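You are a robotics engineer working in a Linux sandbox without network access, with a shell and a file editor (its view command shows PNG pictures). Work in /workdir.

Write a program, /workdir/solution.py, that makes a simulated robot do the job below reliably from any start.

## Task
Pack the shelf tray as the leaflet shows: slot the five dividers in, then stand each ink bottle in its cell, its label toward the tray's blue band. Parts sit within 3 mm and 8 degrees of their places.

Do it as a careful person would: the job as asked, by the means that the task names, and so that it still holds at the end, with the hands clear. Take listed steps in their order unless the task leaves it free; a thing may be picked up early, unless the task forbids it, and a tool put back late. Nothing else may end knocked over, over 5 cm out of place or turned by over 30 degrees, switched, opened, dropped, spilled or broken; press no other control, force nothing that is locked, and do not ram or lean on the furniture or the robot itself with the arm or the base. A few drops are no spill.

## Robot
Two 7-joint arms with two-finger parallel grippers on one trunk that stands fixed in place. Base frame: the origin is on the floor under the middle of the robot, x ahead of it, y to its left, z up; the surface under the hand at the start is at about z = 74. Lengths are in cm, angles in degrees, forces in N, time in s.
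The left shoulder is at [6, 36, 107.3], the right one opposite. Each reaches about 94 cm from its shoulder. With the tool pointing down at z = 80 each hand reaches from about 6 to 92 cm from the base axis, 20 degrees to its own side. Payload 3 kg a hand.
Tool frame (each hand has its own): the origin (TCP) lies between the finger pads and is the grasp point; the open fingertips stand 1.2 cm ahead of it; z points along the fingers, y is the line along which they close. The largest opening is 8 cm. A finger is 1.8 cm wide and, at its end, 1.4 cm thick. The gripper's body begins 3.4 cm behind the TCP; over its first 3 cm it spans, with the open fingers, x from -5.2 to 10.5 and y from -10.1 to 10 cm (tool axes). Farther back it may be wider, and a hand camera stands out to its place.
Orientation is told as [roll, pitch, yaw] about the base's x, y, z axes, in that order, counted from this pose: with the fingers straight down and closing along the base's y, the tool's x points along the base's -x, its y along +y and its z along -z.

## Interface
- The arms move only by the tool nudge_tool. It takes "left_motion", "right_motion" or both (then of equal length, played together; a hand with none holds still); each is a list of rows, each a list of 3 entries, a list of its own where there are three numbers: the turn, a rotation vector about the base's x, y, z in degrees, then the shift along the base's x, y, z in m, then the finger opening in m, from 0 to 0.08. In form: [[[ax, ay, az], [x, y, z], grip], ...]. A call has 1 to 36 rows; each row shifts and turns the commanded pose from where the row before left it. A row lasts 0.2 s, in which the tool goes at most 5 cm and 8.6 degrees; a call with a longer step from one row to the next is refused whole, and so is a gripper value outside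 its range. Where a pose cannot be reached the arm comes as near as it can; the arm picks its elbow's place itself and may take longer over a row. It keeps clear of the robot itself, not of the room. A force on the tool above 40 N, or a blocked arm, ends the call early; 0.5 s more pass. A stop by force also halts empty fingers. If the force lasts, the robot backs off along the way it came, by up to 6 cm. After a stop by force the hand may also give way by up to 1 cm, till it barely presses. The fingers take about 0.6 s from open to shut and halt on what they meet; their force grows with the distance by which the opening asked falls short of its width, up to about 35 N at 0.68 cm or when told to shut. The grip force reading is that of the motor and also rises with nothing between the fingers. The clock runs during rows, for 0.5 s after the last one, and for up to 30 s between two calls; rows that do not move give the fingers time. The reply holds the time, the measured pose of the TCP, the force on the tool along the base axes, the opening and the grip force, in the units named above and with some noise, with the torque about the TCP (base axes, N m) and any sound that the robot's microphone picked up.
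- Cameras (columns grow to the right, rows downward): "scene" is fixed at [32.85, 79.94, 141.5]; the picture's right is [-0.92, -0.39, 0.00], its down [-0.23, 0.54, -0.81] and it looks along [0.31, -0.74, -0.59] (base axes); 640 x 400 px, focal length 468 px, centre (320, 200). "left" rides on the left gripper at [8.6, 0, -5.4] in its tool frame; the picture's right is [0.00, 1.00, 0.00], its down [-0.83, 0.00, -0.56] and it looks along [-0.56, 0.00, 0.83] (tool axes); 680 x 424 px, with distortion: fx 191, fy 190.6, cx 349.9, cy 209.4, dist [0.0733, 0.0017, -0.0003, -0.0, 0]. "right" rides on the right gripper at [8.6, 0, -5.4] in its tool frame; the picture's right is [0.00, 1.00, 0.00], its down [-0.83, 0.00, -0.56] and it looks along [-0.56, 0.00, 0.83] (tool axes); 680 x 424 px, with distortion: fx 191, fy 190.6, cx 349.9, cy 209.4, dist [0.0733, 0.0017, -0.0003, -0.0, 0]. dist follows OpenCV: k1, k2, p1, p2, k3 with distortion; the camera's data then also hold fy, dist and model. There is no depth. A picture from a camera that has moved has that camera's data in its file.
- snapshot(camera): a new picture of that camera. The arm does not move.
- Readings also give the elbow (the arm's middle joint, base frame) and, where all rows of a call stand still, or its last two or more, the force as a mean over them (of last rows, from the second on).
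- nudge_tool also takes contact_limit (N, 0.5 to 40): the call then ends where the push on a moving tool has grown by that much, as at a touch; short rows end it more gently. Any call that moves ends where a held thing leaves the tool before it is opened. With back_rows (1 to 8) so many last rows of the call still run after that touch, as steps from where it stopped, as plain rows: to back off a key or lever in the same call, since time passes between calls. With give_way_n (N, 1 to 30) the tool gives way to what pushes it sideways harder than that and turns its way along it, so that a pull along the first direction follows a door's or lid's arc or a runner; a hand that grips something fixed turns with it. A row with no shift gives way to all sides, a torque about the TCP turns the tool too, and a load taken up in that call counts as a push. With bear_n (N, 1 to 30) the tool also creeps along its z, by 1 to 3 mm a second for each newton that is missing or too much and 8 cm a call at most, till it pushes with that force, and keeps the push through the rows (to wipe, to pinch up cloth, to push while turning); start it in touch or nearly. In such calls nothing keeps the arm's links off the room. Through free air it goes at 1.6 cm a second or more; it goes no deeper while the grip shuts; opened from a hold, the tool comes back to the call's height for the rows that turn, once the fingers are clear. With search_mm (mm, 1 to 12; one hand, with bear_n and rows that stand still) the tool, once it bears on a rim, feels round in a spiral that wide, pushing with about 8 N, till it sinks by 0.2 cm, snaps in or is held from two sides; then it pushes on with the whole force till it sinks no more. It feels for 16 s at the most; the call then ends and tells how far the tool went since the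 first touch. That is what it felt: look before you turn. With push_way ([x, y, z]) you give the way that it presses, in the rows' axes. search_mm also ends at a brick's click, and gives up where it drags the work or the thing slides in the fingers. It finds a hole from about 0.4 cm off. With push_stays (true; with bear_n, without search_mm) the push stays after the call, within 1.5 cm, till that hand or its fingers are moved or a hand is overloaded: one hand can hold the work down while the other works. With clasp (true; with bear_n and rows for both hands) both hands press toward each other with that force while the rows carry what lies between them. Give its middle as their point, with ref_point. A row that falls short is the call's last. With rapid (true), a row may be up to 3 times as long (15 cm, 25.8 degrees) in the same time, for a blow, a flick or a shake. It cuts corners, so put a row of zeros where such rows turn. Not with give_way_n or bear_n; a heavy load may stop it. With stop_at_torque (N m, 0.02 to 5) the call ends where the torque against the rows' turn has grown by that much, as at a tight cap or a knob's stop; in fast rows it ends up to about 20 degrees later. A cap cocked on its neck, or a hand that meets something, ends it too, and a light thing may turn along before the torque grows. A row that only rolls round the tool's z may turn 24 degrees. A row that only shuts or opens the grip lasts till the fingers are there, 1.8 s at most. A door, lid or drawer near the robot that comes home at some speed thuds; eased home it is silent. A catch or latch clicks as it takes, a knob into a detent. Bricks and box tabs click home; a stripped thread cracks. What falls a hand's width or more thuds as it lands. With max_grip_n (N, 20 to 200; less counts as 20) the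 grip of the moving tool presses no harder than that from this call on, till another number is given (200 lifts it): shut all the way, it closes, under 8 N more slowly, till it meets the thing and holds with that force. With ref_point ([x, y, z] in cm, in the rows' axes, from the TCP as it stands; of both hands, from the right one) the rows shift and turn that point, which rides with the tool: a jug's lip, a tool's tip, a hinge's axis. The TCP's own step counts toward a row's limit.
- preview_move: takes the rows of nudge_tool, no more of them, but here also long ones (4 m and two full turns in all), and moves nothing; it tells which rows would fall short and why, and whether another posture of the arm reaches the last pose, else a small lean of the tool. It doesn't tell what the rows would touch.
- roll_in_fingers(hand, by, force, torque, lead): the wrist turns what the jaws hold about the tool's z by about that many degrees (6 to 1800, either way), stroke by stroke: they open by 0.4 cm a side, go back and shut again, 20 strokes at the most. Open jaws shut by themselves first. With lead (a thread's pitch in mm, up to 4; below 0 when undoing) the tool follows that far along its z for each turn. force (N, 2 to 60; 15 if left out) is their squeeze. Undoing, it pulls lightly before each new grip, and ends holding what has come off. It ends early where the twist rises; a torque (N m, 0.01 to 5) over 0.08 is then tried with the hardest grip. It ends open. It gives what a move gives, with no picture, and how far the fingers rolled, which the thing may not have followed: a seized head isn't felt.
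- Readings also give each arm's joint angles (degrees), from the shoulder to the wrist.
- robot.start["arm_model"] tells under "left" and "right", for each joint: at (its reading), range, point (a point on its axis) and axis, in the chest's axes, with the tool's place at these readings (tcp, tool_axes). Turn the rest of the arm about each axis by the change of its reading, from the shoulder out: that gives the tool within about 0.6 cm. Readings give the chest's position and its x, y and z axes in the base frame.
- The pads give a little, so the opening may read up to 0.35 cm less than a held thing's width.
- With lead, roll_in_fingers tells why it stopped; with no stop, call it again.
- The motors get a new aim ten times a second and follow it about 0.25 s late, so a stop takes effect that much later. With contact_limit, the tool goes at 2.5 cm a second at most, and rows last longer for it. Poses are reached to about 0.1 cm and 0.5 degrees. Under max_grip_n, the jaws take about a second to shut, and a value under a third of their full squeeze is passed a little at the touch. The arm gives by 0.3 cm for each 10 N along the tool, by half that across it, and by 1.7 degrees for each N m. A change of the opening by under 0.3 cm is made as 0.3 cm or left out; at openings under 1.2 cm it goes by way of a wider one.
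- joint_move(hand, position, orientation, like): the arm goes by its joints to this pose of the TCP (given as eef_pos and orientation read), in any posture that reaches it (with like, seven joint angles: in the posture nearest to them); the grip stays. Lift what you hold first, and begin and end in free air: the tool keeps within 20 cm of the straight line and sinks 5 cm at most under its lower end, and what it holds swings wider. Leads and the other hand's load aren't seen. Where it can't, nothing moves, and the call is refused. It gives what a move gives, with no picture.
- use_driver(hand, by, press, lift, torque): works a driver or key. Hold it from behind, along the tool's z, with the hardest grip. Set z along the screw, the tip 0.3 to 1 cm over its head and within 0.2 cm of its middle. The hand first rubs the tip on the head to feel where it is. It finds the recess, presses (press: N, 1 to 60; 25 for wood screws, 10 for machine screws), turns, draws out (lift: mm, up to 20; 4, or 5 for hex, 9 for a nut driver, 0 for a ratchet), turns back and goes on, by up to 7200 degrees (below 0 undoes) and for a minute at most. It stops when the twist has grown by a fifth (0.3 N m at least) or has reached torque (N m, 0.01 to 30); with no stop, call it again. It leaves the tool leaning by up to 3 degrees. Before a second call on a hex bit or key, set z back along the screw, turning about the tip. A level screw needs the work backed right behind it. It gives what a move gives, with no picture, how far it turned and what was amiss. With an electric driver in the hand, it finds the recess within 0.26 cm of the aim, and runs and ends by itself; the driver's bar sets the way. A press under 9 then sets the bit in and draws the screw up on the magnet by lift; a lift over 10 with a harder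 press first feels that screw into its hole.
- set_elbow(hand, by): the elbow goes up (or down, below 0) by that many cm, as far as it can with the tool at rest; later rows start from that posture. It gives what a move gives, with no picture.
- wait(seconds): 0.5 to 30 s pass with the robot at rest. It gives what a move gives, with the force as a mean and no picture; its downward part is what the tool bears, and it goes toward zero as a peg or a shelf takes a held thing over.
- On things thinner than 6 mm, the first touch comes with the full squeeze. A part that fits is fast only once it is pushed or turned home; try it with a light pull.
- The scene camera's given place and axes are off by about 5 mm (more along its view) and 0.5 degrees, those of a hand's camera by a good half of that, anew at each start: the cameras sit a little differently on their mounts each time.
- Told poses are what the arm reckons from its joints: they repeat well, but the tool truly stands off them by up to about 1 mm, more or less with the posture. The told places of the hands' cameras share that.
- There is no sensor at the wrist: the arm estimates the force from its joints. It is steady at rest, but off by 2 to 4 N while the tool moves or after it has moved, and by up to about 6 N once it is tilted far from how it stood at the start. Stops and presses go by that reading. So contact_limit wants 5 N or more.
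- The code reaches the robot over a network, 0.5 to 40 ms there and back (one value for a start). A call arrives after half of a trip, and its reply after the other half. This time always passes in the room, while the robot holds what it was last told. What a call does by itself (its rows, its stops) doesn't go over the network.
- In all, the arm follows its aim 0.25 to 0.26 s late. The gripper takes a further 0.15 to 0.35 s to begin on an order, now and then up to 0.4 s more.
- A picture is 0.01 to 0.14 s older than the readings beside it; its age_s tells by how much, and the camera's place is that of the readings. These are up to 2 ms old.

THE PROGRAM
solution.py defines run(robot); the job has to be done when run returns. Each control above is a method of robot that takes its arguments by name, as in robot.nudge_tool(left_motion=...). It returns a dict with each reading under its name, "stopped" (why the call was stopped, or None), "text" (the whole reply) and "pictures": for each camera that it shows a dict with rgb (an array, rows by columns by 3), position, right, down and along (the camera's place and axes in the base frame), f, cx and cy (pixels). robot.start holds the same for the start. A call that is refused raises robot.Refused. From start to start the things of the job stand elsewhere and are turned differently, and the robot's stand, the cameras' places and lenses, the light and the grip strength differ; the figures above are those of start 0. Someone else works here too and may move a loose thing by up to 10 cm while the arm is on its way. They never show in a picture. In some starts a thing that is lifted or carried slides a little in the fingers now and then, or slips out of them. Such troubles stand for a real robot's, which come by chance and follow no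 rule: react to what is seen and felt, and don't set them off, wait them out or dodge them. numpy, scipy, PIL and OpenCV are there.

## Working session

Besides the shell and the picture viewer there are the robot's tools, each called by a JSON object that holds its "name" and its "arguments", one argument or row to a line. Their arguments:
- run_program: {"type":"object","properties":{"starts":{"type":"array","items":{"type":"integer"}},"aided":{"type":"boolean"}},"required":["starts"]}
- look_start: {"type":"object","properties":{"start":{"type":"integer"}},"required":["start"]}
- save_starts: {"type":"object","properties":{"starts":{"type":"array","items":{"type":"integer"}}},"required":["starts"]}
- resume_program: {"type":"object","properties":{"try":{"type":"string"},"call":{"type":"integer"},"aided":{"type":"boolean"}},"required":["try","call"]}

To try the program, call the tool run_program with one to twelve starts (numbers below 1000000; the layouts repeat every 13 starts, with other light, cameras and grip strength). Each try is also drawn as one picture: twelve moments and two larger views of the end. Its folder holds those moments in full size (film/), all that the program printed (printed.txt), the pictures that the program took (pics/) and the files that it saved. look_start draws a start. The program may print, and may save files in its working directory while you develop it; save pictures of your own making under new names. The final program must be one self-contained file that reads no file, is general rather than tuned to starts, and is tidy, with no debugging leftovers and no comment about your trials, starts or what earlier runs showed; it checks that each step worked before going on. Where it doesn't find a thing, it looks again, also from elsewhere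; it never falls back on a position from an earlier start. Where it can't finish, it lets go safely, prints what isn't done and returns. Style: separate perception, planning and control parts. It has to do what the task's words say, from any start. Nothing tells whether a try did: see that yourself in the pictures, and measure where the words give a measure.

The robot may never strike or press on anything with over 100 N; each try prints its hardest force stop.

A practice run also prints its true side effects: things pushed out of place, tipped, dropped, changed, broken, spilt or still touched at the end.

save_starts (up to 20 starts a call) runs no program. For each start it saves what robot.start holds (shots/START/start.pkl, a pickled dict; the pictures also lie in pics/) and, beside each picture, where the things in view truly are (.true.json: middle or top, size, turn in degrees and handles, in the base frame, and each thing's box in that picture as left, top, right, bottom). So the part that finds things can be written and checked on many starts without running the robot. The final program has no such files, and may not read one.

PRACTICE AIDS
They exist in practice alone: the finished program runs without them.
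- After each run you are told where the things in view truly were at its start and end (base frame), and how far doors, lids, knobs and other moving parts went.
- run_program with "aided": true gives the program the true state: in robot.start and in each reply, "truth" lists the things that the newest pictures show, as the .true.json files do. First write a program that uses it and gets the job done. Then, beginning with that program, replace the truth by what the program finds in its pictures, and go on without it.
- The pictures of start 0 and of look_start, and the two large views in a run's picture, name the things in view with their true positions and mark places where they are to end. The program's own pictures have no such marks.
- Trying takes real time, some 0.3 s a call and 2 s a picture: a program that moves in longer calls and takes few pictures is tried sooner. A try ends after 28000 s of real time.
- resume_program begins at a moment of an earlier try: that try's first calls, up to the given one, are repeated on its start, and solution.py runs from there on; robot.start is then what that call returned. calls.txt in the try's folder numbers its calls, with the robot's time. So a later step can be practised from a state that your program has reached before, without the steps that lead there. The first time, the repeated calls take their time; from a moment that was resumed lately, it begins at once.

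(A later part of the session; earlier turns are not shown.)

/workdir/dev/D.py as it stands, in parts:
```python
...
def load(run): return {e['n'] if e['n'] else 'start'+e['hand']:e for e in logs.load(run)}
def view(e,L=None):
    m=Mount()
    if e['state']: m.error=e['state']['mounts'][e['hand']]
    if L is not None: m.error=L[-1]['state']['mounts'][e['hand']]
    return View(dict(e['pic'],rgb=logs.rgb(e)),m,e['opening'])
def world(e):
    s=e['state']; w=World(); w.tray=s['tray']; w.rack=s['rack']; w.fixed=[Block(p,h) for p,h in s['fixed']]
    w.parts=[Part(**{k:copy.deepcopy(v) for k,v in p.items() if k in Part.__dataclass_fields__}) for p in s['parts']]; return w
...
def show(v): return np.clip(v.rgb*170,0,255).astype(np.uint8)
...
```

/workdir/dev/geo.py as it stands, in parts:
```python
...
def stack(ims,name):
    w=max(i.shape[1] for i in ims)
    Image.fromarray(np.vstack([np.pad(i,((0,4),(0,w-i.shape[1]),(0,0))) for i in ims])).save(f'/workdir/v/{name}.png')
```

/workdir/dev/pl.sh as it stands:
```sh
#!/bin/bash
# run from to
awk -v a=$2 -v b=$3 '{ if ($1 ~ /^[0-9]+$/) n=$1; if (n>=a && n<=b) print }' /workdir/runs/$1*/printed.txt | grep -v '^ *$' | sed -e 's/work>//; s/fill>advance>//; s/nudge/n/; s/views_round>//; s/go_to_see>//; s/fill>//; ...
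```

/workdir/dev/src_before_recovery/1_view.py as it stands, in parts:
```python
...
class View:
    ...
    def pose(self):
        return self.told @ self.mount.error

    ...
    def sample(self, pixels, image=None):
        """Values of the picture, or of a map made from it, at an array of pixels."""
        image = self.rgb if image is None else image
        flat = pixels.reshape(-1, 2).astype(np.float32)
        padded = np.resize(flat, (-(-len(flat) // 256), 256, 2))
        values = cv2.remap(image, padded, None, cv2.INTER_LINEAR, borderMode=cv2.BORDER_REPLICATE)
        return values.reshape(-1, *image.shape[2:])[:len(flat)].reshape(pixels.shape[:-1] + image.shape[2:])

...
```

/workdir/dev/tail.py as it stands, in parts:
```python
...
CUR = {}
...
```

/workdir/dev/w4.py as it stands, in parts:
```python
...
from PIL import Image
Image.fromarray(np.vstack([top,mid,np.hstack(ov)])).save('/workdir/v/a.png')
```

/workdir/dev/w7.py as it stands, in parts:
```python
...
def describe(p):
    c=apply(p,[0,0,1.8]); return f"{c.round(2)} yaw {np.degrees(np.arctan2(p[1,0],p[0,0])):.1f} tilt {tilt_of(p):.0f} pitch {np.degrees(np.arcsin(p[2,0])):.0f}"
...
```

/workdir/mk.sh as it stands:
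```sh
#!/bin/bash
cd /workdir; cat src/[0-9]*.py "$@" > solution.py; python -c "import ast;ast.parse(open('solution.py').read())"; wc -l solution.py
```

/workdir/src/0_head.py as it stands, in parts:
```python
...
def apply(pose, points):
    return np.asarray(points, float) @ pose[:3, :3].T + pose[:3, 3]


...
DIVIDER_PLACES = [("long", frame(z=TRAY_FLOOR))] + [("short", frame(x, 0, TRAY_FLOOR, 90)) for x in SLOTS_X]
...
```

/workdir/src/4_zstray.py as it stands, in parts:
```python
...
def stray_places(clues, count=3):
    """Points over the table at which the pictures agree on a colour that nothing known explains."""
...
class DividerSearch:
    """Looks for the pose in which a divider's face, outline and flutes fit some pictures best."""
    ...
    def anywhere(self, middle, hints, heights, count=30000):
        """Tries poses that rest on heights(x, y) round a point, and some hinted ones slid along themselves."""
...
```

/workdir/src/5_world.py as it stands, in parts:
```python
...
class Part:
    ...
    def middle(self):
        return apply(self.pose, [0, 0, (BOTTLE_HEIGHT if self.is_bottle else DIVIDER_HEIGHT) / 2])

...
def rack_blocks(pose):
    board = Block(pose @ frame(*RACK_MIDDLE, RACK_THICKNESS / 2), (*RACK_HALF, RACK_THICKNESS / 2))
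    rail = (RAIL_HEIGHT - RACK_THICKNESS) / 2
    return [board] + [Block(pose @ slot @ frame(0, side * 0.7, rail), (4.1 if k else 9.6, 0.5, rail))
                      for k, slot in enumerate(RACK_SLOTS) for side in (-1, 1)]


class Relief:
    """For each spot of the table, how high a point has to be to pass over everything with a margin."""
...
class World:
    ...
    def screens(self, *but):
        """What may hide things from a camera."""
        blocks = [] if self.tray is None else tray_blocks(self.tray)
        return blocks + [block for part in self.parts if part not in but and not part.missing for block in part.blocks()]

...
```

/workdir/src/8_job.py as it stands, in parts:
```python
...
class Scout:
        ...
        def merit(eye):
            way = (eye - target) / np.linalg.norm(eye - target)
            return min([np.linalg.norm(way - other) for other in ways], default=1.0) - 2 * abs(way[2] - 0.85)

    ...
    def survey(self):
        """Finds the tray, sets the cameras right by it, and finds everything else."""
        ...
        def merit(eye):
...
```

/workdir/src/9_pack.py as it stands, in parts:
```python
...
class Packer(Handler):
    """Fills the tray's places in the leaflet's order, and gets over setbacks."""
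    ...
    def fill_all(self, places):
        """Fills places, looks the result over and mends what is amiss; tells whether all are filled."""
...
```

```bash
cd /workdir; cat > dev/force.py <<'E'


# ---------------------------------------------------------------- development only: forced drops
import random
MAX_CALLS, MAX_SETBACKS = 700, 12
def HOOK(proxy, name, kw, stack):
    p = CUR['p']
    if 'rng' not in CUR:
        CUR['rng'] = random.Random(int(abs(proxy.start['pictures']['left']['cx']) * 1e4)); CUR['k'] = 0; CUR['last'] = None
        CUR['plan'] = {k: CUR['rng'].uniform(*SPAN) for k in CUR['rng'].sample(range(*AMONG), COUNT)}
        print('PLAN', CUR['plan'])
    if name == 'nudge_tool' and stack.endswith('pack>carry') and CUR['last'] is not p.arm.hold:
        CUR['last'] = p.arm.hold; share = CUR['plan'].get(CUR['k']); CUR['k'] += 1
        if share is None: return None
        key = [k for k in kw if k.endswith('_motion')][0]
        rows = kw[key]; k = int(share * len(rows))
        print('DROP', p.arm.part.name, 'at row', k, 'of', len(rows))
        wide = 0.04 if p.arm.part.is_bottle else 0.016
        proxy.r.nudge_tool(**{key: [[r[0], r[1], wide if i >= k else r[2]] for i, r in enumerate(rows[:k + 4])]})
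        proxy.r.nudge_tool(**{key: [[[0, 0, 0], [0, 0, 0.01], wide]] * 3})
        return {key: [[[0, 0, 0], [0, 0, 0], 0.0]]}
def work(self):
    self.survey()
    for places in STAGES:
        if not self.fill_all(places): return
Packer.work = work
E
cat > dev/f_div.py <<'E'
AMONG, COUNT, SPAN = (0, 5), 2, (0.05, 0.9)
STAGES = (DIVIDER_PLACES[:1], DIVIDER_PLACES)
E
./mk.sh dev/tail.py dev/force.py dev/f_div.py
```

```text
2654 solution.py
```

{"name": "run_program", "arguments": {
  "starts": [0,1,2],
  "aided": true
}}

```text
start 0: the program ran to its end; ended at 344 s after 163 calls; force stops 0; side effects: none; picture: runs/014_start0/film.png
truly, at the start (base frame, cm): shelf tray middle [59.3, 4.1, 76.0], turned -83.0 degrees; long divider middle [78.9, 36.9, 76.6], turned -72.0 degrees; short divider middle [67.6, 41.2, 76.6], turned 18.0 degrees; short divider middle [69.2, 35.9, 76.6], turned 18.0 degrees; short divider middle [70.9, 30.7, 76.6], turned 18.0 degrees; short divider middle [72.6, 25.4, 76.6], turned 18.0 degrees; red ink bottle middle [75.2, -21.6, 77.9], turned -103.0 degrees; red ink bottle middle [62.4, -16.4, 77.9], turned -10.0 degrees; orange ink bottle middle [75.8, 9.6, 77.9], turned 108.0 degrees; orange ink bottle middle [60.9, -24.7, 77.9], turned -79.0 degrees; green ink bottle middle [73.2, -13.3, 77.9], turned -37.0 degrees; green ink bottle middle [57.0, -38.9, 77.9], turned -81.0 degrees; blue ink bottle middle [83.8, -25.7, 77.9], turned -29.0 degrees; blue ink bottle middle [40.6, -25.6, 77.9], turned 84.0 degrees; purple ink bottle middle [70.5, -29.4, 77.9], turned -99.0 degrees; purple ink bottle middle [43.2, -0.4, 77.9], turned -149.0 degrees
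truly, at the end (base frame, cm): shelf tray middle [59.3, 4.1, 76.0], turned -83.0 degrees; long divider middle [63.6, 14.4, 75.8], turned -84.0 degrees; short divider middle [67.5, 41.2, 76.6], turned 18.0 degrees; short divider middle [69.2, 35.9, 76.6], turned 18.0 degrees; short divider middle [70.9, 30.7, 76.6], turned 18.0 degrees; short divider middle [72.5, 25.4, 76.6], turned 18.0 degrees; red ink bottle middle [75.2, -21.6, 77.9], turned -103.0 degrees; red ink bottle middle [62.4, -16.4, 77.9], turned -10.0 degrees; orange ink bottle middle [75.8, 9.6, 77.9], turned 108.0 degrees; orange ink bottle middle [60.9, -24.7, 77.9], turned -79.0 degrees; green ink bottle middle [73.2, -13.3, 77.9], turned -37.0 degrees; green ink bottle middle [57.0, -38.9, 77.9], turned -81.0 degrees; blue ink bottle middle [83.8, -25.7, 77.9], turned -29.0 degrees; blue ink bottle middle [40.6, -25.6, 77.9], turned 84.0 degrees; purple ink bottle middle [70.5, -29.4, 77.9], turned -99.0 degrees; purple ink bottle middle [43.2, -0.4, 77.9], turned -149.0 degrees

start 1: the program ran to its end; ended at 868 s after 415 calls; force stops 0; side effects: none; picture: runs/014_start1/film.png
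truly, at the start (base frame, cm): shelf tray middle [68.1, 4.5, 76.0], turned -171.0 degrees; long divider middle [72.6, 26.7, 76.6], turned -113.0 degrees; short divider middle [66.8, 37.3, 76.6], turned -23.0 degrees; short divider middle [64.7, 32.3, 76.6], turned -23.0 degrees; short divider middle [62.5, 27.2, 76.6], turned -23.0 degrees; short divider middle [60.4, 22.1, 76.6], turned -23.0 degrees; red ink bottle middle [82.0, -21.1, 77.9], turned 5.0 degrees; red ink bottle middle [69.2, -38.8, 77.9], turned 120.0 degrees; orange ink bottle middle [55.7, -23.2, 77.9], turned -92.0 degrees; orange ink bottle middle [67.5, -18.4, 77.9], turned -103.0 degrees; green ink bottle middle [40.9, -18.1, 77.9], turned 19.0 degrees; green ink bottle middle [50.1, -51.3, 77.9], turned 56.0 degrees; blue ink bottle middle [54.1, -13.4, 77.9], turned -177.0 degrees; blue ink bottle middle [78.1, -10.0, 77.9], turned 154.0 degrees; purple ink bottle middle [58.2, -49.6, 77.9], turned 95.0 degrees; purple ink bottle middle [93.4, -32.3, 77.9], turned -62.0 degrees
truly, at the end (base frame, cm): shelf tray middle [66.7, 2.6, 76.0], turned -172.0 degrees; long divider middle [66.7, 2.6, 76.2], turned 8.0 degrees; short divider middle [59.2, 1.6, 76.2], turned -82.0 degrees; short divider middle [64.2, 2.3, 76.2], turned -82.0 degrees; short divider middle [74.1, 3.6, 76.2], turned 98.0 degrees; short divider middle [69.1, 3.0, 76.2], turned -82.0 degrees; red ink bottle middle [82.0, -21.1, 77.9], turned 5.0 degrees; red ink bottle middle [69.2, -38.8, 77.9], turned 120.0 degrees; orange ink bottle middle [55.7, -23.2, 77.9], turned -92.0 degrees; orange ink bottle middle [67.5, -18.4, 77.9], turned -103.0 degrees; green ink bottle middle [40.9, -18.1, 77.9], turned 19.0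 degrees; green ink bottle middle [50.1, -51.3, 77.9], turned 56.0 degrees; blue ink bottle middle [54.1, -13.4, 77.9], turned -177.0 degrees; blue ink bottle middle [78.1, -10.0, 77.9], turned 154.0 degrees; purple ink bottle middle [58.2, -49.6, 77.9], turned 95.0 degrees; purple ink bottle middle [93.4, -32.3, 77.9], turned -62.0 degrees

start 2: the program ran to its end; ended at 344 s after 147 calls; force stops 0; side effects: none; picture: runs/014_start2/film.png
truly, at the start (base frame, cm): shelf tray middle [52.9, 9.7, 76.0], turned -9.0 degrees; long divider middle [67.4, 39.1, 76.6], turned -61.0 degrees; short divider middle [55.5, 41.0, 76.6], turned 29.0 degrees; short divider middle [58.2, 36.2, 76.6], turned 29.0 degrees; short divider middle [60.8, 31.4, 76.6], turned 29.0 degrees; short divider middle [63.5, 26.6, 76.6], turned 29.0 degrees; red ink bottle middle [50.3, -17.2, 77.9], turned -163.0 degrees; red ink bottle middle [90.8, -31.2, 77.9], turned 56.0 degrees; orange ink bottle middle [82.6, -10.8, 77.9], turned -41.0 degrees; orange ink bottle middle [67.5, -27.0, 77.9], turned 52.0 degrees; green ink bottle middle [74.5, 2.4, 77.9], turned -162.0 degrees; green ink bottle middle [82.9, -22.1, 77.9], turned -30.0 degrees; blue ink bottle middle [68.0, -5.5, 77.9], turned -64.0 degrees; blue ink bottle middle [41.4, -34.7, 77.9], turned 84.0 degrees; purple ink bottle middle [46.1, -8.0, 77.9], turned -2.0 degrees; purple ink bottle middle [73.6, -17.5, 77.9], turned -105.0 degrees
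truly, at the end (base frame, cm): shelf tray middle [52.9, 9.7, 76.0], turned -9.0 degrees; long divider middle [42.0, -24.0, 75.8], turned -45.0 degrees; short divider middle [58.1, 36.2, 76.6], turned 29.0 degrees; short divider middle [60.8, 31.4, 76.6], turned 29.0 degrees; short divider middle [63.4, 26.5, 76.6], turned 29.0 degrees; red ink bottle middle [50.3, -17.2, 77.9], turned -163.0 degrees; red ink bottle middle [90.8, -31.2, 77.9], turned 56.0 degrees; orange ink bottle middle [82.6, -10.8, 77.9], turned -41.0 degrees; orange ink bottle middle [67.5, -27.0, 77.9], turned 52.0 degrees; green ink bottle middle [74.5, 2.4, 77.9], turned -162.0 degrees; green ink bottle middle [82.9, -22.1, 77.9], turned -30.0 degrees; blue ink bottle middle [68.0, -5.5, 77.9], turned -64.0 degrees; blue ink bottle middle [41.4, -34.7, 77.9], turned 84.0 degrees; purple ink bottle middle [46.1, -8.0, 77.9], turned -2.0 degrees; purple ink bottle middle [73.6, -17.5, 77.9], turned -105.0 degrees; divider holder middle [61.3, 35.6, 75.1], turned -61.0 degrees
```

```bash
cd /workdir; python dev/score.py 014; dev/pl.sh 014_start0 30 170 | grep -v snap | cut -c1-150 | head -120
```

```text
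== 014_start0 11/15 worst 42.70 cm 169 deg BAD [('long divider', [-9.7, 5.52], 75.8, 1.0, 0), ('short divider', [-35.82, 12.66], 76.6, 11.0, 0), ('short divider', [-30.36, 13.7], 76.6, 11.0, 0), ('short divider', [-24.99, 14.76], 76.6, 11.0, 0), ('short divider', [-19.53, 15.7], 76.6, 11.0, 0), ('red ink bottle', [27.45, 12.65], 77.9, 20.0, 0), ('red ink bottle', [20.72, 0.58], 77.9, 73.0, 0), ('orange ink bottle', [-3.45, 17.05], 77.9, 169.0, 0), ('orange ink bottle', [28.78, -1.92], 77.9, 4.0, 0), ('green ink bottle', [18.96, 11.68], 77.9, 46.0, 0), ('green ink bottle', [42.4, -7.52], 77.9, 2.0, 0), ('blue ink bottle', [32.56, 20.69], 77.9, 54.0, 0), ('blue ink bottle', [27.2, -22.18], 77.9, 167.0, 0), ('purple ink bottle', [34.62, 7.03], 77.9, 16.0, 0), ('purple ink bottle', [2.5, -16.53], 77.9, 66.0, 0)] calls 161
     PLAN {3: 0.09345081997939059, 0: 0.7237872966335782}
     DROP long divider at row 13 of 19
     Setback: the long divider slipped out of the fingers.
     Setback: there is no way for the right hand.
     Setback: there is no way for the right hand.
     Setback: there is no way for the right hand.
     Going on without one place: no long part is in sight.
     Going on without one place: no long part is in sight.
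     Going on without one place: no long part is in sight.
     Not done: the long divider at [0.0, 0.0] in the tray; the short divider at [-7.5, 0.0] in the tray; the short divider at [-2.5, 0.0] in the tray; the short divider at [2.5, 0.0] in the tray; the short
     cpu 104
== 014_start1 10/15 worst 54.15 cm 177 deg BAD [('red ink bottle', [-11.85, 25.6], 77.9, 177.0, 0), ('red ink bottle', [3.29, 41.35], 77.9, 68.0, 0), ('orange ink bottle', [14.48, 24.02], 77.9, 80.0, 0), ('orange ink bottle', [2.13, 20.91], 77.9, 69.0, 0), ('green ink bottle', [28.43, 16.91], 77.9, 169.0, 0), ('green ink bottle', [23.94, 51.07], 77.9, 132.0, 0), ('blue ink bottle', [14.7, 14.09], 77.9, 5.0, 0), ('blue ink bottle', [-9.54, 14.06], 77.9, 34.0, 0), ('purple ink bottle', [15.68, 50.51], 77.9, 93.0, 0), ('purple ink bottle', [-21.58, 38.28], 77.9, 110.0, 0)] calls 411
     PLAN {3: 0.09345081997939059, 0: 0.7237872966335782}
     DROP long divider at row 18 of 26
     Setback: the long divider slipped out of the fingers.
     Setback: the fingers did not get the long divider.
     Setback: the short divider is not where it was.
     Setback: the short divider did not go in.
     DROP short divider at row 1 of 15
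     Setback: the short divider slipped out of the fingers.
     Setback: the short divider did not go in.
     Setback: the short divider did not go in.
     Not done: the red bottle at [-10.0, 2.5] in the tray; the orange bottle at [-5.0, 2.5] in the tray; the green bottle at [0.0, 2.5] in the tray; the blue bottle at [5.0, 2.5] in the tray; the purple bo
     cpu 221
== 014_start2 9/15 worst 62.61 cm 154 deg BAD [('long divider', [-5.49, -34.99], 75.8, 36.0, 0), ('short divider', [-2.43, 31.31], 76.6, 52.0, 0), ('short divider', [0.99, 26.99], 76.6, 52.0, 0), ('short divider', [4.41, 22.67], 76.6, 52.0, 0), ('short divider', [7.74, 18.24], 76.6, 52.0, 0), ('red ink bottle', [1.64, -26.98], 77.9, 154.0, 0), ('red ink bottle', [43.83, -34.47], 77.9, 65.0, 0), ('orange ink bottle', [32.54, -15.6], 77.9, 32.0, 0), ('orange ink bottle', [20.16, -33.96], 77.9, 61.0, 0), ('green ink bottle', [22.48, -3.83], 77.9, 153.0, 0), ('green ink bottle', [34.61, -26.72], 77.9, 21.0, 0), ('blue ink bottle', [17.29, -12.65], 77.9, 55.0, 0), ('blue ink bottle', [-4.41, -45.65], 77.9, 93.0, 0), ('purple ink bottle', [-3.95, -18.55], 77.9, 7.0, 0), ('purple ink bottle', [24.7, -23.63], 77.9, 96.0, 0)] calls 145
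     PLAN {3: 0.09345081997939059, 0: 0.7237872966335782}
     DROP long divider at row 13 of 19
     Setback: the long divider slipped out of the fingers.
     Setback: there is no way for the right hand.
     Setback: there is no way for the right hand.
     Setback: there is no way for the right hand.
     Setback: there is no way for the right hand.
     Setback: there is no way for the right hand.
     Setback: there is no way for the right hand.
     Setback: there is no way for the right hand.
     Setback: there is no way for the right hand.
     Setback: there is no way for the right hand.
     Setback: there is no way for the right hand.
     Setback: there is no way for the right hand.
     Setback: there is no way for the right hand.
     CRASH Traceback (most recent call last):
       File "solution.py", line 2524, in attempt
         step(*arguments)
         ~~~~^^^^^^^^^^^^
       File "solution.py", line 2499, in advance
         self.take(part, move)
         ~~~~~~~~~^^^^^^^^^^^^
       File "solution.py", line 2171, in take
         start = self.hover_over(part, move, openings(part, move.grasp)[0])
       File "solution.py", line 2160, in hover_over
         self.fly(arm, raised(move.start @ move.grasp, HOVER))
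         ~~~~~~~~^^^^^^^^^^^^^^^^^^^^^^^^^^^^^^^^^^^^^^^^^^^^^
       File "solution.py", line 1933, in fly
         raise Setback(f"there is no way for the {arm.hand} hand")
     <run_path>.Setback: there is no way for the right hand
     During handling of the above exception, another exception occurred:
     Traceback (most recent call last):
       File "solution.py", line 2621, in run
         try: _run(Proxy(robot))
              ~~~~^^^^^^^^^^^^^^
       File "solution.py", line 2571, in run
         packer.work()
         ~~~~~~~~~~~^^
       File "solution.py", line 2651, in work
         if not self.fill_all(places): return
                ~~~~~~~~~~~~~^^^^^^^^
       File "solution.py", line 2545, in fill_all
         self.fill(kind, place)
         ~~~~~~~~~^^^^^^^^^^^^^
       File "solution.py", line 2537, in fill
         self.attempt(self.advance, kind, place)
         ~~~~~~~~~~~~^^^^^^^^^^^^^^^^^^^^^^^^^^^
       File "solution.py", line 2530, in attempt
         self.robot.wait(seconds=1.5)
         ~~~~~~~~~~~~~~~^^^^^^^^^^^^^
       File "solution.py", line 2594, in call
         if s.n >= MAX_CALLS or CUR['p'].setbacks > MAX_SETBACKS: raise RuntimeError('dev cutoff')
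                                                                  ^^^^^^^^^^^^^^^^^^^^^^^^^^^^^^^^
     RuntimeError: dev cutoff
     cpu 96
  31   62.0 n l survey>find_rack>fly n9 p[70.14,33.13,89.14] o[0.2,-0.1,40.0] F[-1.3,0.0,-0.4] g8.0 j[17,30,-15] 
  33   68.0 n l survey>find_rack>fly n25 p[72.94,35.34,86.67] o[0.0,-0.1,-140.0] F[-0.3,0.6,-2.2] g8.0 j[-16,37,19] 
  35   82.4 n l survey>find_band>fly n20 p[47.23,4.21,87.65] o[0.0,-20.0,0.2] F[-0.8,0.9,-0.6] g8.0 j[85,17,-45] 
  36   83.6 set_e l survey>find_band>fly n0 p[47.26,4.24,87.67] o[0.0,-20.0,0.2] F[0.4,1.7,0.1] g8.0 j[63,13,-26] 
  38   87.1 n l take>hover_over>fly n12 p[78.91,36.85,86.36] o[0.0,0.1,-72.4] F[-1.2,0.3,-0.3] g2.96 j[-11,47,14] 
  40   88.5 n l take n4 p[78.83,36.79,80.79] o[0.0,0.1,-72.4] F[-0.2,0.7,-1.5] g2.96 j[-11,52,13] 
  41   90.5 n l take n7 p[78.82,36.77,78.42] o[0.0,0.1,-72.4] F[-0.5,0.5,-1.2] g2.96 j[-10,55,13] 
  42   91.6 n l take n1 p[78.83,36.77,78.43] o[0.0,0.0,-72.4] F[0.2,0.2,-0.7] g0.24 j[-10,55,13] 
DROP long divider at row 13 of 19
  44   97.9 n l pack>carry n1 p[59.65,5.67,86.39] o[0.0,0.0,-83.7] F[0.1,-0.6,-1.2] g0.0 j[9,30,22] 
Setback: the long divider slipped out of the fingers.
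  45   99.0 n l empty_hand>let_go n1 p[59.65,5.67,86.4] o[0.0,0.0,-83.7] F[0.1,-0.3,-1.3] g2.0 j[9,30,22] 
  46  100.5 n l empty_hand>let_go n5 p[59.6,5.7,94.37] o[0.0,0.0,-83.6] F[0.8,-0.8,-2.0] g2.0 j[6,22,24] 
  49  104.8 n l locate>search_round>fly n5 p[59.51,6.47,93.57] o[0.2,-20.0,-80.2] F[0.6,-0.3,0.4] g2.0 j[-6,20,34] 
  50  105.6 set_e l locate>search_round>fly n0 p[59.51,6.46,93.58] o[0.2,-20.0,-80.3] F[0.5,-0.3,0.5] g2.0 j[-6,20,34] 
  52  111.1 n l locate>search_round>fly n21 p[57.78,2.4,89.31] o[0.0,-0.1,59.9] F[0.2,-0.3,-1.0] g2.0 j[37,25,-4] 
  54  119.3 n l locate>search_round>fly n36 p[63.14,4.37,89.28] o[0.1,-0.1,159.9] F[-0.9,-0.7,-1.4] g2.0 j[-8,39,42] 
  55  120.4 set_e l locate>search_round>fly n0 p[63.14,4.36,89.3] o[0.1,-0.1,160.0] F[-0.8,0.1,-1.2] g2.0 j[4,34,28] 
  57  123.8 n l locate>search_round>fly n10 p[62.49,8.09,89.36] o[-0.1,-0.1,-139.9] F[0.3,-0.1,-0.9] g2.0 j[9,28,18] 
  59  146.7 n l locate>search_round>use>fly n25 p[59.97,55.01,100.99] o[0.0,0.1,0.0] F[-0.5,-1.4,-0.4] g2.0 j[-9,8,-11] 
  60  149.8 n r locate>search_round>fly n13 p[64.1,-57.64,87.14] o[0.0,0.1,-40.1] F[0.3,1.4,1.1] g8.0 j[-1,29,-21] 
  62  152.7 n r locate>search_round>fly n10 p[67.6,-56.36,87.09] o[0.0,0.2,-99.8] F[1.2,0.4,1.2] g8.0 j[9,36,-30] 
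  63  153.6 set_e r locate>search_round>fly n0 p[67.62,-56.32,87.11] o[0.0,0.2,-99.7] F[0.6,0.8,1.4] g8.0 j[2,34,-22] 
  65  159.9 n r locate>search_round>fly n27 p[65.86,-54.3,86.69] o[0.2,0.1,100.1] F[1.8,0.1,0.1] g8.0 j[-31,30,14] 
  67  165.3 n r locate>search_round>fly n23 p[65.07,-56.66,87.13] o[0.2,0.2,-59.8] F[1.0,-0.3,1.6] g8.0 j[-6,29,-14] 
  69  184.9 n r locate>look_everywhere>sweep>fly n14 p[44.93,-27.93,98.02] o[-0.3,10.0,-0.1] F[1.4,-0.5,0.1] g8.0 j[11,-13,0] 
  71  187.4 n r locate>look_everywhere>sweep>fly n9 p[69.94,-45.98,97.98] o[0.1,0.2,39.8] F[0.6,0.2,0.2] g8.0 j[-3,22,-6] 
  73  189.9 n r locate>look_everywhere>sweep>fly n9 p[74.98,-19.89,98.02] o[0.0,0.0,-10.0] F[0.2,0.6,0.1] g8.0 j[19,33,-7] 
  75  192.4 n r locate>look_everywhere>sweep>fly n9 p[58.0,2.06,97.98] o[0.0,-0.2,-40.1] F[1.0,0.8,0.9] g8.0 j[42,22,-6] 
  77  196.1 n r locate>look_everywhere>sweep>use>fly n15 p[60.0,-55.11,101.04] o[0.1,-0.2,-0.3] F[0.6,0.5,0.2] g8.0 j[1,8,-21] 
  78  199.2 n l locate>look_everywhere>sweep>fly n12 p[46.94,16.04,97.98] o[0.0,10.1,-15.0] F[-0.1,-1.1,-0.7] g2.0 j[14,-4,12] 
  80  201.7 n l locate>look_everywhere>sweep>fly n9 p[74.99,8.08,97.98] o[0.2,0.0,-44.9] F[-1.3,0.2,0.1] g2.0 j[16,41,10] 
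  82  204.2 n l locate>look_everywhere>sweep>fly n9 p[69.96,36.01,97.01] o[0.1,-0.3,-0.2] F[-1.0,-0.6,0.4] g2.0 j[2,21,-2] 
  84  212.1 n l locate>search_round>use>fly n7 p[59.97,55.07,101.02] o[-0.2,0.0,0.1] F[-0.9,-0.6,-1.6] g2.0 j[-11,8,-9] 
  85  215.3 n r locate>search_round>fly n13 p[57.94,-55.31,87.89] o[0.1,20.2,40.2] F[0.7,0.1,1.3] g8.0 j[4,24,-21] 
  87  217.6 n r locate>search_round>fly n7 p[52.84,-57.01,86.68] o[-0.1,0.1,60.1] F[0.8,0.6,0.7] g8.0 j[-11,14,-13] 
  89  220.3 n r locate>search_round>fly n10 p[44.78,-53.02,87.97] o[-0.1,20.0,120.3] F[0.4,-0.3,0.6] g8.0 j[-6,0,-23] 
  91  222.2 n r locate>search_round>fly n5 p[47.16,-57.1,86.73] o[0.0,-0.2,120.0] F[0.8,0.0,0.1] g8.0 j[-10,8,-17] 
  93  231.7 n r locate>search_round>fly n10 p[80.87,-52.94,87.9] o[0.1,19.9,120.0] F[1.0,0.7,0.9] g8.0 j[2,47,-17] 
  95  233.6 n r locate>search_round>fly n5 p[78.17,-55.33,87.92] o[0.0,20.3,139.9] F[0.1,0.8,0.6] g8.0 j[-5,41,-10] 
  97  235.9 n r locate>search_round>fly n8 p[84.22,-51.83,87.89] o[0.0,19.9,100.1] F[0.3,0.1,1.3] g8.0 j[4,59,-21] 
  99  237.8 n r locate>search_round>fly n5 p[80.87,-53.02,87.89] o[-0.1,20.2,119.8] F[0.5,0.5,0.5] g8.0 j[4,48,-18] 
 101  247.9 n r pick_up_divider>take>hover_over>fly n9 p[80.86,-53.07,106.03] o[-0.2,19.8,119.8] F[0.3,0.9,0.6] g2.96 j[3,35,-18] 
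 102  251.9 joint r pick_up_divider>take>hover_over>fly n0 p[59.99,-22.03,106.0] o[-0.1,-0.2,0.2] F[0.0,-0.1,0.4] g2.96 j[21,2,-7] 
Setback: there is no way for the right hand.
 105  256.1 joint r pick_up_divider>take>hover_over>fly n0 p[59.98,-22.04,106.01] o[0.0,-0.2,0.2] F[0.0,-0.2,0.5] g2.96 j[21,2,-7] 
Setback: there is no way for the right hand.
 108  259.9 joint r pick_up_divider>take>hover_over>fly n0 p[59.98,-22.03,106.01] o[0.0,-0.2,0.2] F[0.0,-0.4,0.5] g2.96 j[21,2,-7] 
Setback: there is no way for the right hand.
 111  265.4 n r look_everywhere>sweep>fly n9 p[45.04,-27.93,97.96] o[0.0,10.2,-0.2] F[0.3,0.6,1.2] g2.96 j[19,-13,-8] 
 113  267.9 n r look_everywhere>sweep>fly n9 p[70.06,-46.07,97.92] o[0.2,0.1,39.9] F[0.2,-0.5,1.2] g2.96 j[2,23,-13] 
 115  270.5 n r look_everywhere>sweep>fly n9 p[74.99,-19.94,98.01] o[0.0,0.2,-10.3] F[0.7,-0.3,0.5] g2.96 j[23,34,-13] 
 117  273.0 n r look_everywhere>sweep>fly n9 p[57.99,2.1,97.99] o[0.2,0.2,-40.1] F[1.1,1.1,-0.1] g2.96 j[47,22,-12] 
 119  276.7 n r look_everywhere>sweep>use>fly n15 p[59.99,-55.04,100.95] o[0.1,0.0,0.0] F[0.9,0.4,0.8] g2.96 j[8,9,-29] 
 120  277.5 set_e r look_everywhere>sweep>use>fly n0 p[60.01,-55.0,100.96] o[0.1,-0.1,0.0] F[0.9,0.4,0.7] g2.96 j[9,9,-29] 
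 121  280.6 n l look_everywhere>sweep>fly n12 p[47.0,16.01,97.95] o[0.0,9.8,-14.9] F[-0.2,-0.9,-0.1] g2.0 j[12,-4,13] 
 123  283.1 n l look_everywhere>sweep>fly n9 p[74.96,8.03,97.98] o[0.1,-0.1,-45.1] F[-1.0,-0.5,0.6] g2.0 j[13,42,13] 
 125  285.6 n l look_everywhere>sweep>fly n9 p[69.98,36.04,97.04] o[0.2,0.0,0.0] F[-0.3,0.4,-0.8] g2.0 j[-2,22,2] 
Going on without one place: no long part is in sight.
 127  292.0 n l look_everywhere>sweep>fly n9 p[46.94,15.96,97.98] o[-0.1,9.8,-14.8] F[0.0,-1.1,-1.1] g2.0 j[12,-4,14] 
 129  294.5 n l look_everywhere>sweep>fly n9 p[75.02,8.02,98.0] o[0.0,0.0,-44.9] F[-0.5,-0.2,-1.1] g2.0 j[13,42,14] 
 131  297.1 n l look_everywhere>sweep>fly n9 p[70.0,36.0,96.99] o[-0.3,0.2,-0.1] F[-0.6,-1.5,0.6] g2.0 j[-2,22,3] 
 133  299.3 n l look_everywhere>sweep>use>fly n7 p[60.01,55.02,100.97] o[0.1,0.0,-0.1] F[0.1,0.0,-0.3] g2.0 j[-15,8,-5] 
 134  301.8 n r look_everywhere>sweep>fly n9 p[44.99,-27.93,98.04] o[-0.2,10.0,-0.2] F[0.6,0.7,0.5] g2.96 j[27,-14,-16] 
 136  304.3 n r look_everywhere>sweep>fly n9 p[69.96,-45.95,97.92] o[0.1,0.2,40.2] F[0.8,0.8,1.5] g2.96 j[9,24,-20] 
 138  306.8 n r look_everywhere>sweep>fly n9 p[75.01,-19.95,98.0] o[-0.2,-0.2,-10.0] F[0.2,0.7,0.7] g2.96 j[30,35,-22] 
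 140  309.2 n r look_everywhere>sweep>fly n9 p[58.0,2.01,98.07] o[-0.1,0.2,-40.1] F[0.5,0.0,1.0] g2.96 j[57,23,-24] 
Going on without one place: no long part is in sight.
 142  314.7 n r look_everywhere>sweep>fly n10 p[45.0,-27.99,98.01] o[0.2,9.7,0.2] F[0.4,1.0,1.4] g2.96 j[44,-16,-33] 
 143  315.5 set_e r look_everywhere>sweep>fly n0 p[45.02,-27.97,98.01] o[0.1,9.7,0.1] F[0.5,1.1,1.3] g2.96 j[44,-16,-33] 
 145  318.0 n r look_everywhere>sweep>fly n9 p[70.07,-45.97,97.95] o[0.0,0.1,39.7] F[1.5,-0.5,0.0] g2.96 j[22,27,-35] 
 146  319.1 set_e r look_everywhere>sweep>fly n0 p[70.04,-45.97,97.99] o[-0.1,0.1,39.7] F[0.1,0.6,0.7] g2.96 j[11,24,-23] 
 148  321.5 n r look_everywhere>sweep>fly n9 p[75.0,-20.0,98.02] o[-0.3,0.2,-9.7] F[1.4,0.1,0.3] g2.96 j[30,35,-22] 
 150  324.0 n r look_everywhere>sweep>fly n9 p[57.99,1.97,98.03] o[0.1,-0.2,-40.0] F[0.9,0.8,1.2] g2.96 j[58,23,-24] 
 152  327.6 n r look_everywhere>sweep>use>fly n15 p[60.05,-55.03,100.95] o[-0.1,0.2,0.0] F[0.0,1.1,-0.3] g2.96 j[19,10,-40] 
 153  328.4 set_e r look_everywhere>sweep>use>fly n0 p[60.06,-55.0,100.97] o[-0.1,0.2,0.0] F[0.0,1.0,-0.2] g2.96 j[19,10,-40] 
 154  331.5 n l look_everywhere>sweep>fly n12 p[46.99,16.01,98.03] o[0.0,9.8,-15.0] F[-1.1,-1.3,-0.6] g2.0 j[8,-4,17] 
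 156  333.9 n l look_everywhere>sweep>fly n9 p[75.06,8.03,98.01] o[0.0,0.0,-45.1] F[-0.1,-0.7,-0.6] g2.0 j[11,42,16] 
 158  336.3 n l look_everywhere>sweep>fly n9 p[69.99,36.05,97.01] o[0.1,-0.1,-0.1] F[0.1,1.0,-0.3] g2.0 j[-4,22,5] 
Going on without one place: no long part is in sight.
 160  341.5 n l finish>fly n9 p[60.03,21.99,106.04] o[0.0,0.1,0.0] F[-0.9,-0.6,-0.4] g2.0 j[4,2,11] 
 161  344.3 n r finish>fly n10 p[60.0,-21.97,106.01] o[-0.1,0.2,0.0] F[1.0,1.3,0.3] g2.96 j[36,3,-22] 
Not done: the long divider at [0.0,0.0] in the tray; the short divider at [-7.5,0.0] in the tray; the short divider at [-2.5,0.0] in the tray; the sho
cpu 104
```

```bash
cd /workdir/dev; cat logs.py; cat > y1.py <<'E'
from D import *
run=sys.argv[1]; ns=eval(sys.argv[2]); L=load(run)
ims=[]
for n in ns:
    v=view(L[n]); im=show(v).copy(); cv2.putText(im,str(n),(5,20),0,0.7,(255,255,0),2); ims.append(im)
while len(ims)%2: ims.append(np.zeros_like(ims[0]))
cv2.imwrite('/workdir/v/a.png',np.vstack([np.hstack(ims[i:i+2]) for i in range(0,len(ims),2)])[...,::-1])
E
python y1.py 014_start0 "[51,53,56,58,61,94]"
```

```text
import pickle, cv2, numpy as np, glob
from PIL import Image
def load(run):
    d=glob.glob(f'/workdir/runs/{run}*')[0]
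    L=pickle.load(open(d+'/log.pkl','rb'))
    return L
def rgb(e): return cv2.imdecode(e['pic']['png'],1)
def sheet(ims,name='a',cols=2,labels=None):
    ims=[np.ascontiguousarray(i) for i in ims]
    h=max(i.shape[0] for i in ims); w=max(i.shape[1] for i in ims)
    W=np.zeros((h*((len(ims)+cols-1)//cols),w*cols,3),np.uint8)
    for j,i in enumerate(ims):
        if labels: cv2.putText(i,str(labels[j]),(4,14),0,.5,(255,255,0),1)
        W[j//cols*h:j//cols*h+i.shape[0],j%cols*w:j%cols*w+i.shape[1]]=i
    Image.fromarray(W).save(f'/workdir/v/{name}.png')
```

View /workdir/v/a.png

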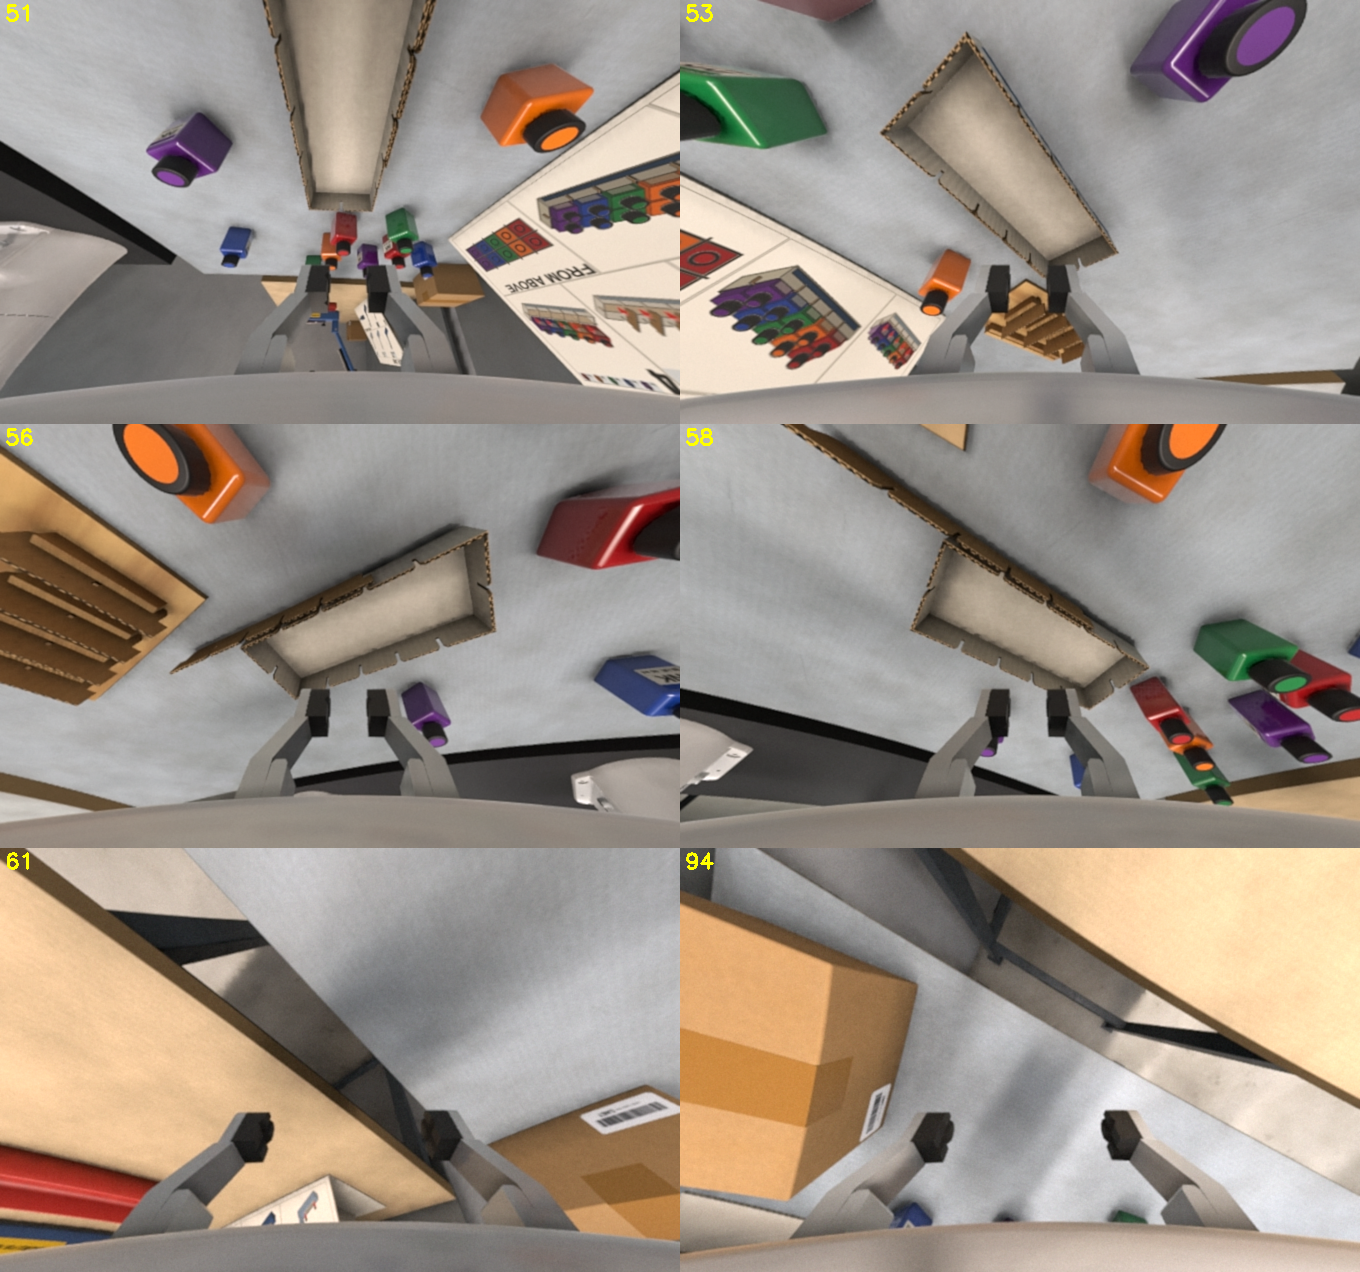

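```bash
cd /workdir/dev; cat ../src/4_table.py; cat > y2.py <<'E'
from w7 import *
run=sys.argv[1]; ns=eval(sys.argv[2]); L=load(run)
e=L[ns[-1]]; w=world(e); part=[p for p in w.parts if p.missing and not p.is_bottle][0]
vs=[view(L[n]) for n in ns]
clues=w.clues(part,vs)
print(stray_places(clues,5), part.pose[:3,3])
print([t for t in e['truth'] if part.kind in t['name']])
S=DividerSearch(clues,part.kind)
heights=Relief(w.screens(part)+rack_blocks(w.rack),0,0,0).at
hints=[part.pose,w.tray]
for m in [*stray_places(clues,3),np.append(part.middle[:2],76.5)]:
    p,mer=S.anywhere(m,hints,heights); print(m,describe(p),mer)
if len(sys.argv)>3:
    p=eval(sys.argv[3]); print([S.merit(apply(p,S.CENTRE)[None],p[None,:3,:3],b)/len(clues)/S.half for b in (3.0,1.5,0.7)])
E
python y2.py 014_start0 "[51,53,56,58]" "frame(63.6,14.4,74,-84)"
```

```text
# ======================================================================================
# Perception: where things are on the table
# ======================================================================================

MAP_STEP = 0.25
MAP_X, MAP_Y = np.arange(24, 110, MAP_STEP), np.arange(-62, 66, MAP_STEP)

# Rack frame: origin on the table under the long divider's slot, x along that slot.
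RACK_THICKNESS, RAIL_HEIGHT = 0.8, 2.6
RACK_MIDDLE, RACK_HALF = (0.0, -7.0), (13.5, 8.5)
RACK_SLOTS = [frame(z=RACK_THICKNESS)] + [frame(x, -9.5, RACK_THICKNESS, 90) for x in (-7.5, -2.0, 3.5, 9.0)]

# Leaflet frame: origin in the middle of its front foot, y toward its back.
LEAFLET_HALF, LEAFLET_LEAN, LEAFLET_LENGTH = 21.2, 20.0, 30.0


def brownness(rgb):
    hue, saturation = hue_of(rgb)
    return ramp(np.abs(hue - 33), 12, 7) * ramp(saturation, 0.3, 0.42)


def paperness(rgb):
    return ramp((rgb[..., 0] - rgb[..., 2]) / (rgb[..., 0] + 0.05), 0.04, 0.09) * ramp(hue_of(rgb)[1], 0.35, 0.28)


def thin_lines(rgb):
    """Thin dark brown lines on a pale ground, as the tray's rim looks from afar."""
    blue = np.log(cv2.GaussianBlur(rgb[..., 2], (0, 0), 0.6) + 0.05)
    groove = cv2.morphologyEx(blue, cv2.MORPH_BLACKHAT, np.ones((5, 5)))
    warm = ramp((rgb[..., 0] - rgb[..., 2]) / (rgb[..., 0] + 0.05), 0.05, 0.2)
    return ramp(groove, 0.02, 0.2) * warm * ramp(cv2.blur(brownness(rgb), (11, 11)), 0.8, 0.5)


def table_map(views, height, feature):
    """A feature of the pictures, laid on a level plane over the table and averaged over the views."""
    plane = grid(MAP_X, MAP_Y, [TABLE_Z + height]).reshape(len(MAP_X), len(MAP_Y), 3)
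    total, weights = 0.0, 0.02
    for view in views:
        distance = np.linalg.norm(plane - view.eye, axis=-1)
        steep = (view.eye[2] - TABLE_Z - height) / distance
        seen = np.repeat(np.repeat(view.sees(plane[::4, ::4]), 4, 0), 4, 1)[:len(MAP_X), :len(MAP_Y)]
        weight = seen * steep * (steep > 0.35) * np.minimum(1, 25 / distance) ** 2
        total, weights = total + weight * feature(view.colours(plane)), weights + weight
    return (total / weights).astype(np.float32)


def map_distance(block):
    return block.distance(grid(MAP_X, MAP_Y, [TABLE_Z])).reshape(len(MAP_X), len(MAP_Y))


def best_places(image, plus, minus, yaws, count):
    """Poses at which a map is high on one set of points and low on another, the best first, with scores."""
    size = int(np.linalg.norm(np.vstack([plus, minus]), axis=1).max() / MAP_STEP) + 2
    best, best_yaw = np.full(image.shape, -1.0), np.zeros(image.shape)
    for yaw in yaws:
        kernel = np.zeros((2 * size + 1, 2 * size + 1), np.float32)
        for points, sign in ((plus, 1), (minus, -1)):
            cells = np.rint(points @ frame(yaw=yaw)[:2, :2].T / MAP_STEP).astype(int) + size
            np.add.at(kernel, tuple(cells.T), sign / len(points))
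        score = cv2.filter2D(image, -1, cv2.GaussianBlur(kernel, (0, 0), 0.8), borderType=cv2.BORDER_CONSTANT)
        best_yaw[score > best] = yaw
        best = np.maximum(best, score)
    peaks = sorted(np.argwhere(best == ndimage.maximum_filter(best, 13)).tolist(), key=lambda p: -best[tuple(p)])
    return [(frame(MAP_X[i], MAP_Y[j], TABLE_Z, best_yaw[i, j]), best[i, j]) for i, j in peaks[:count]]


def rectangle(half_x, half_y):
    """Points round a rectangle, as many on a short side as on a long one."""
    steps = np.linspace(-1, 1, 80)
    return np.vstack([grid(steps * half_x, (-half_y, half_y)), grid((-half_x, half_x), steps * half_y)])


def tray_guesses(views):
    half = TRAY_HALF - CARD / 2
    flanks = np.vstack([rectangle(*half + 0.9), rectangle(*half + 1.2), rectangle(*half - 0.9)])
    lines = np.sqrt(table_map(views, TRAY_HEIGHT, thin_lines))
    return [pose for pose, _ in best_places(lines, rectangle(*half), flanks, np.arange(0, 180, 2), 4)]


def band_evidence(view, tray, blocks=()):
    """Above 0 where the picture shows the blue band on the tray's -y wall or none on the other."""
    evidence = 0.0
    for sign, pose in ((1, tray), (-1, tray @ frame(yaw=180))):
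        ends = (-11, -10, -9, -8.2, 8.2, 9, 10, 11)
        points = apply(pose, grid(ends, (-TRAY_HALF[1],), np.arange(0.2, 2.7, 0.3))).reshape(len(ends), -1, 3)
        rays = view.eye - points[:, 3]
        slant = rays @ -pose[:3, 1] / np.linalg.norm(rays, axis=1)
        rgb = view.colours(points)
        blue = ramp(((rgb[..., 2] - rgb[..., 0]) / (rgb[..., 2] + 0.05)).max(1), 0.14, 0.28)
        evidence += sign * (view.sees(points, blocks).all(1) * ramp(slant, 0.15, 0.4) * (blue - 0.35)).mean()
    return evidence


def rack_guesses(brown):
    """Poses of the middle of the rack's board, but for a half turn."""
    half = np.array(RACK_HALF)
    board = np.vstack([rectangle(*half - inset) for inset in (0.5, 1.0, 2.0, 5.0)])
    around = np.vstack([rectangle(*half + outset) for outset in (0.5, 1.0, 2.0)])
    return [pose for pose, _ in best_places(brown, board, around, np.arange(0, 180, 2), 3)]


def fit_rack(views, middle, filled):
    """Fits the rack by the dividers in the filled ones of its slots."""
    strips = np.vstack([moved_strips(frame(*FLUTES_ASIDE) @ RACK_SLOTS[k], top_strips(k == 0)) for k in filled])
    fits = [fit_strips(views, middle @ frame(yaw=yaw) @ inverse(frame(*RACK_MIDDLE)), strips, (), (1.4, 0.6, 0.3))
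            for yaw in (0, 180)]
    return max(fits, key=lambda fit: fit.share)


def fit_tray(views, guesses, blocks=()):
    """The guess at the tray, refined, with which the most of its rim agrees."""
    fits = [fit_strips(views, pose, rim_strips(), blocks, searches, (3, 3, 5))
            for pose in guesses for searches in ((1.2, 0.6), (4.0, 1.2, 0.6))]
    return max(fits, key=lambda fit: fit.share * fit.count)


def leaflet_blocks(views, tray):
    across = np.linspace(-1, 1, 60) * (LEAFLET_HALF - 0.5)
    beside = grid((-LEAFLET_HALF - 1, LEAFLET_HALF + 1), np.linspace(0, 2, 10))
    paper = table_map(views, 0, paperness) * (map_distance(Block(tray, (*TRAY_HALF, 1))) > 4)
    pose, score = best_places(paper, grid(across, (0.4, 0.8, 1.5, 3)),
                              np.vstack([grid(across, (-0.4, -0.8, -1.5)), beside]), np.arange(-130, -49, 2), 1)[0]
    slab = pose @ rigid([0, 0, 0], turn([-LEAFLET_LEAN, 0, 0])) @ frame(0, 4, LEAFLET_LENGTH / 2)
    return [Block(slab, (LEAFLET_HALF + 1, 4, LEAFLET_LENGTH / 2))] if score > 0.3 else []


def carton_blocks(brown, rack):
    """Large brown things other than the rack."""
    places = grid(MAP_X, MAP_Y, [TABLE_Z])
    away = map_distance(Block(rack @ frame(*RACK_MIDDLE), (*RACK_HALF, 1))) > 10
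    labels, count = ndimage.label(ndimage.binary_opening((cv2.blur(brown, (17, 17)) > 0.5) & away, np.ones((17, 17))))
    blocks = []
    for k in range(1, count + 1):
        middle, size, angle = cv2.minAreaRect(places[labels.ravel() == k, :2].astype(np.float32))
        blocks.append(Block(frame(*middle, TABLE_Z + 6, angle), (size[0] / 2 + 1, size[1] / 2 + 1, 6)))
    return blocks
[[ 67.  -60.   74.3]
 [ 67.  -25.   84.3]
 [ 65.  -52.   77.3]
 [ 72.  -52.   77.3]
 [ 62.   19.   74.3]] [59.65  5.67 74.  ]
[{'name': 'long divider', 'centre': [63.6, 14.4, 75.8], 'size': [26.4, 0.3, 3.6], 'yaw': -84.0, 'tilt': 0, 'foot_top_z': [74.0, 77.6]}]
[ 67.  -60.   74.3] [ 68.49 -53.16  77.43] yaw -99.7 tilt 87 pitch -14 0.9352281355928376
[ 67.  -25.   84.3] [ 67.74 -45.65  79.41] yaw -93.1 tilt 90 pitch -15 0.8593187291185248
[ 65.  -52.   77.3] [ 70.04 -54.16  77.13] yaw -70.1 tilt 86 pitch -14 0.9421625745897582
[59.65  5.67 76.5 ] [63.74 13.58 75.8 ] yaw -83.9 tilt 1 pitch -0 2.434519822538579
[array([1.13]), array([1.52]), array([1.77])]
```

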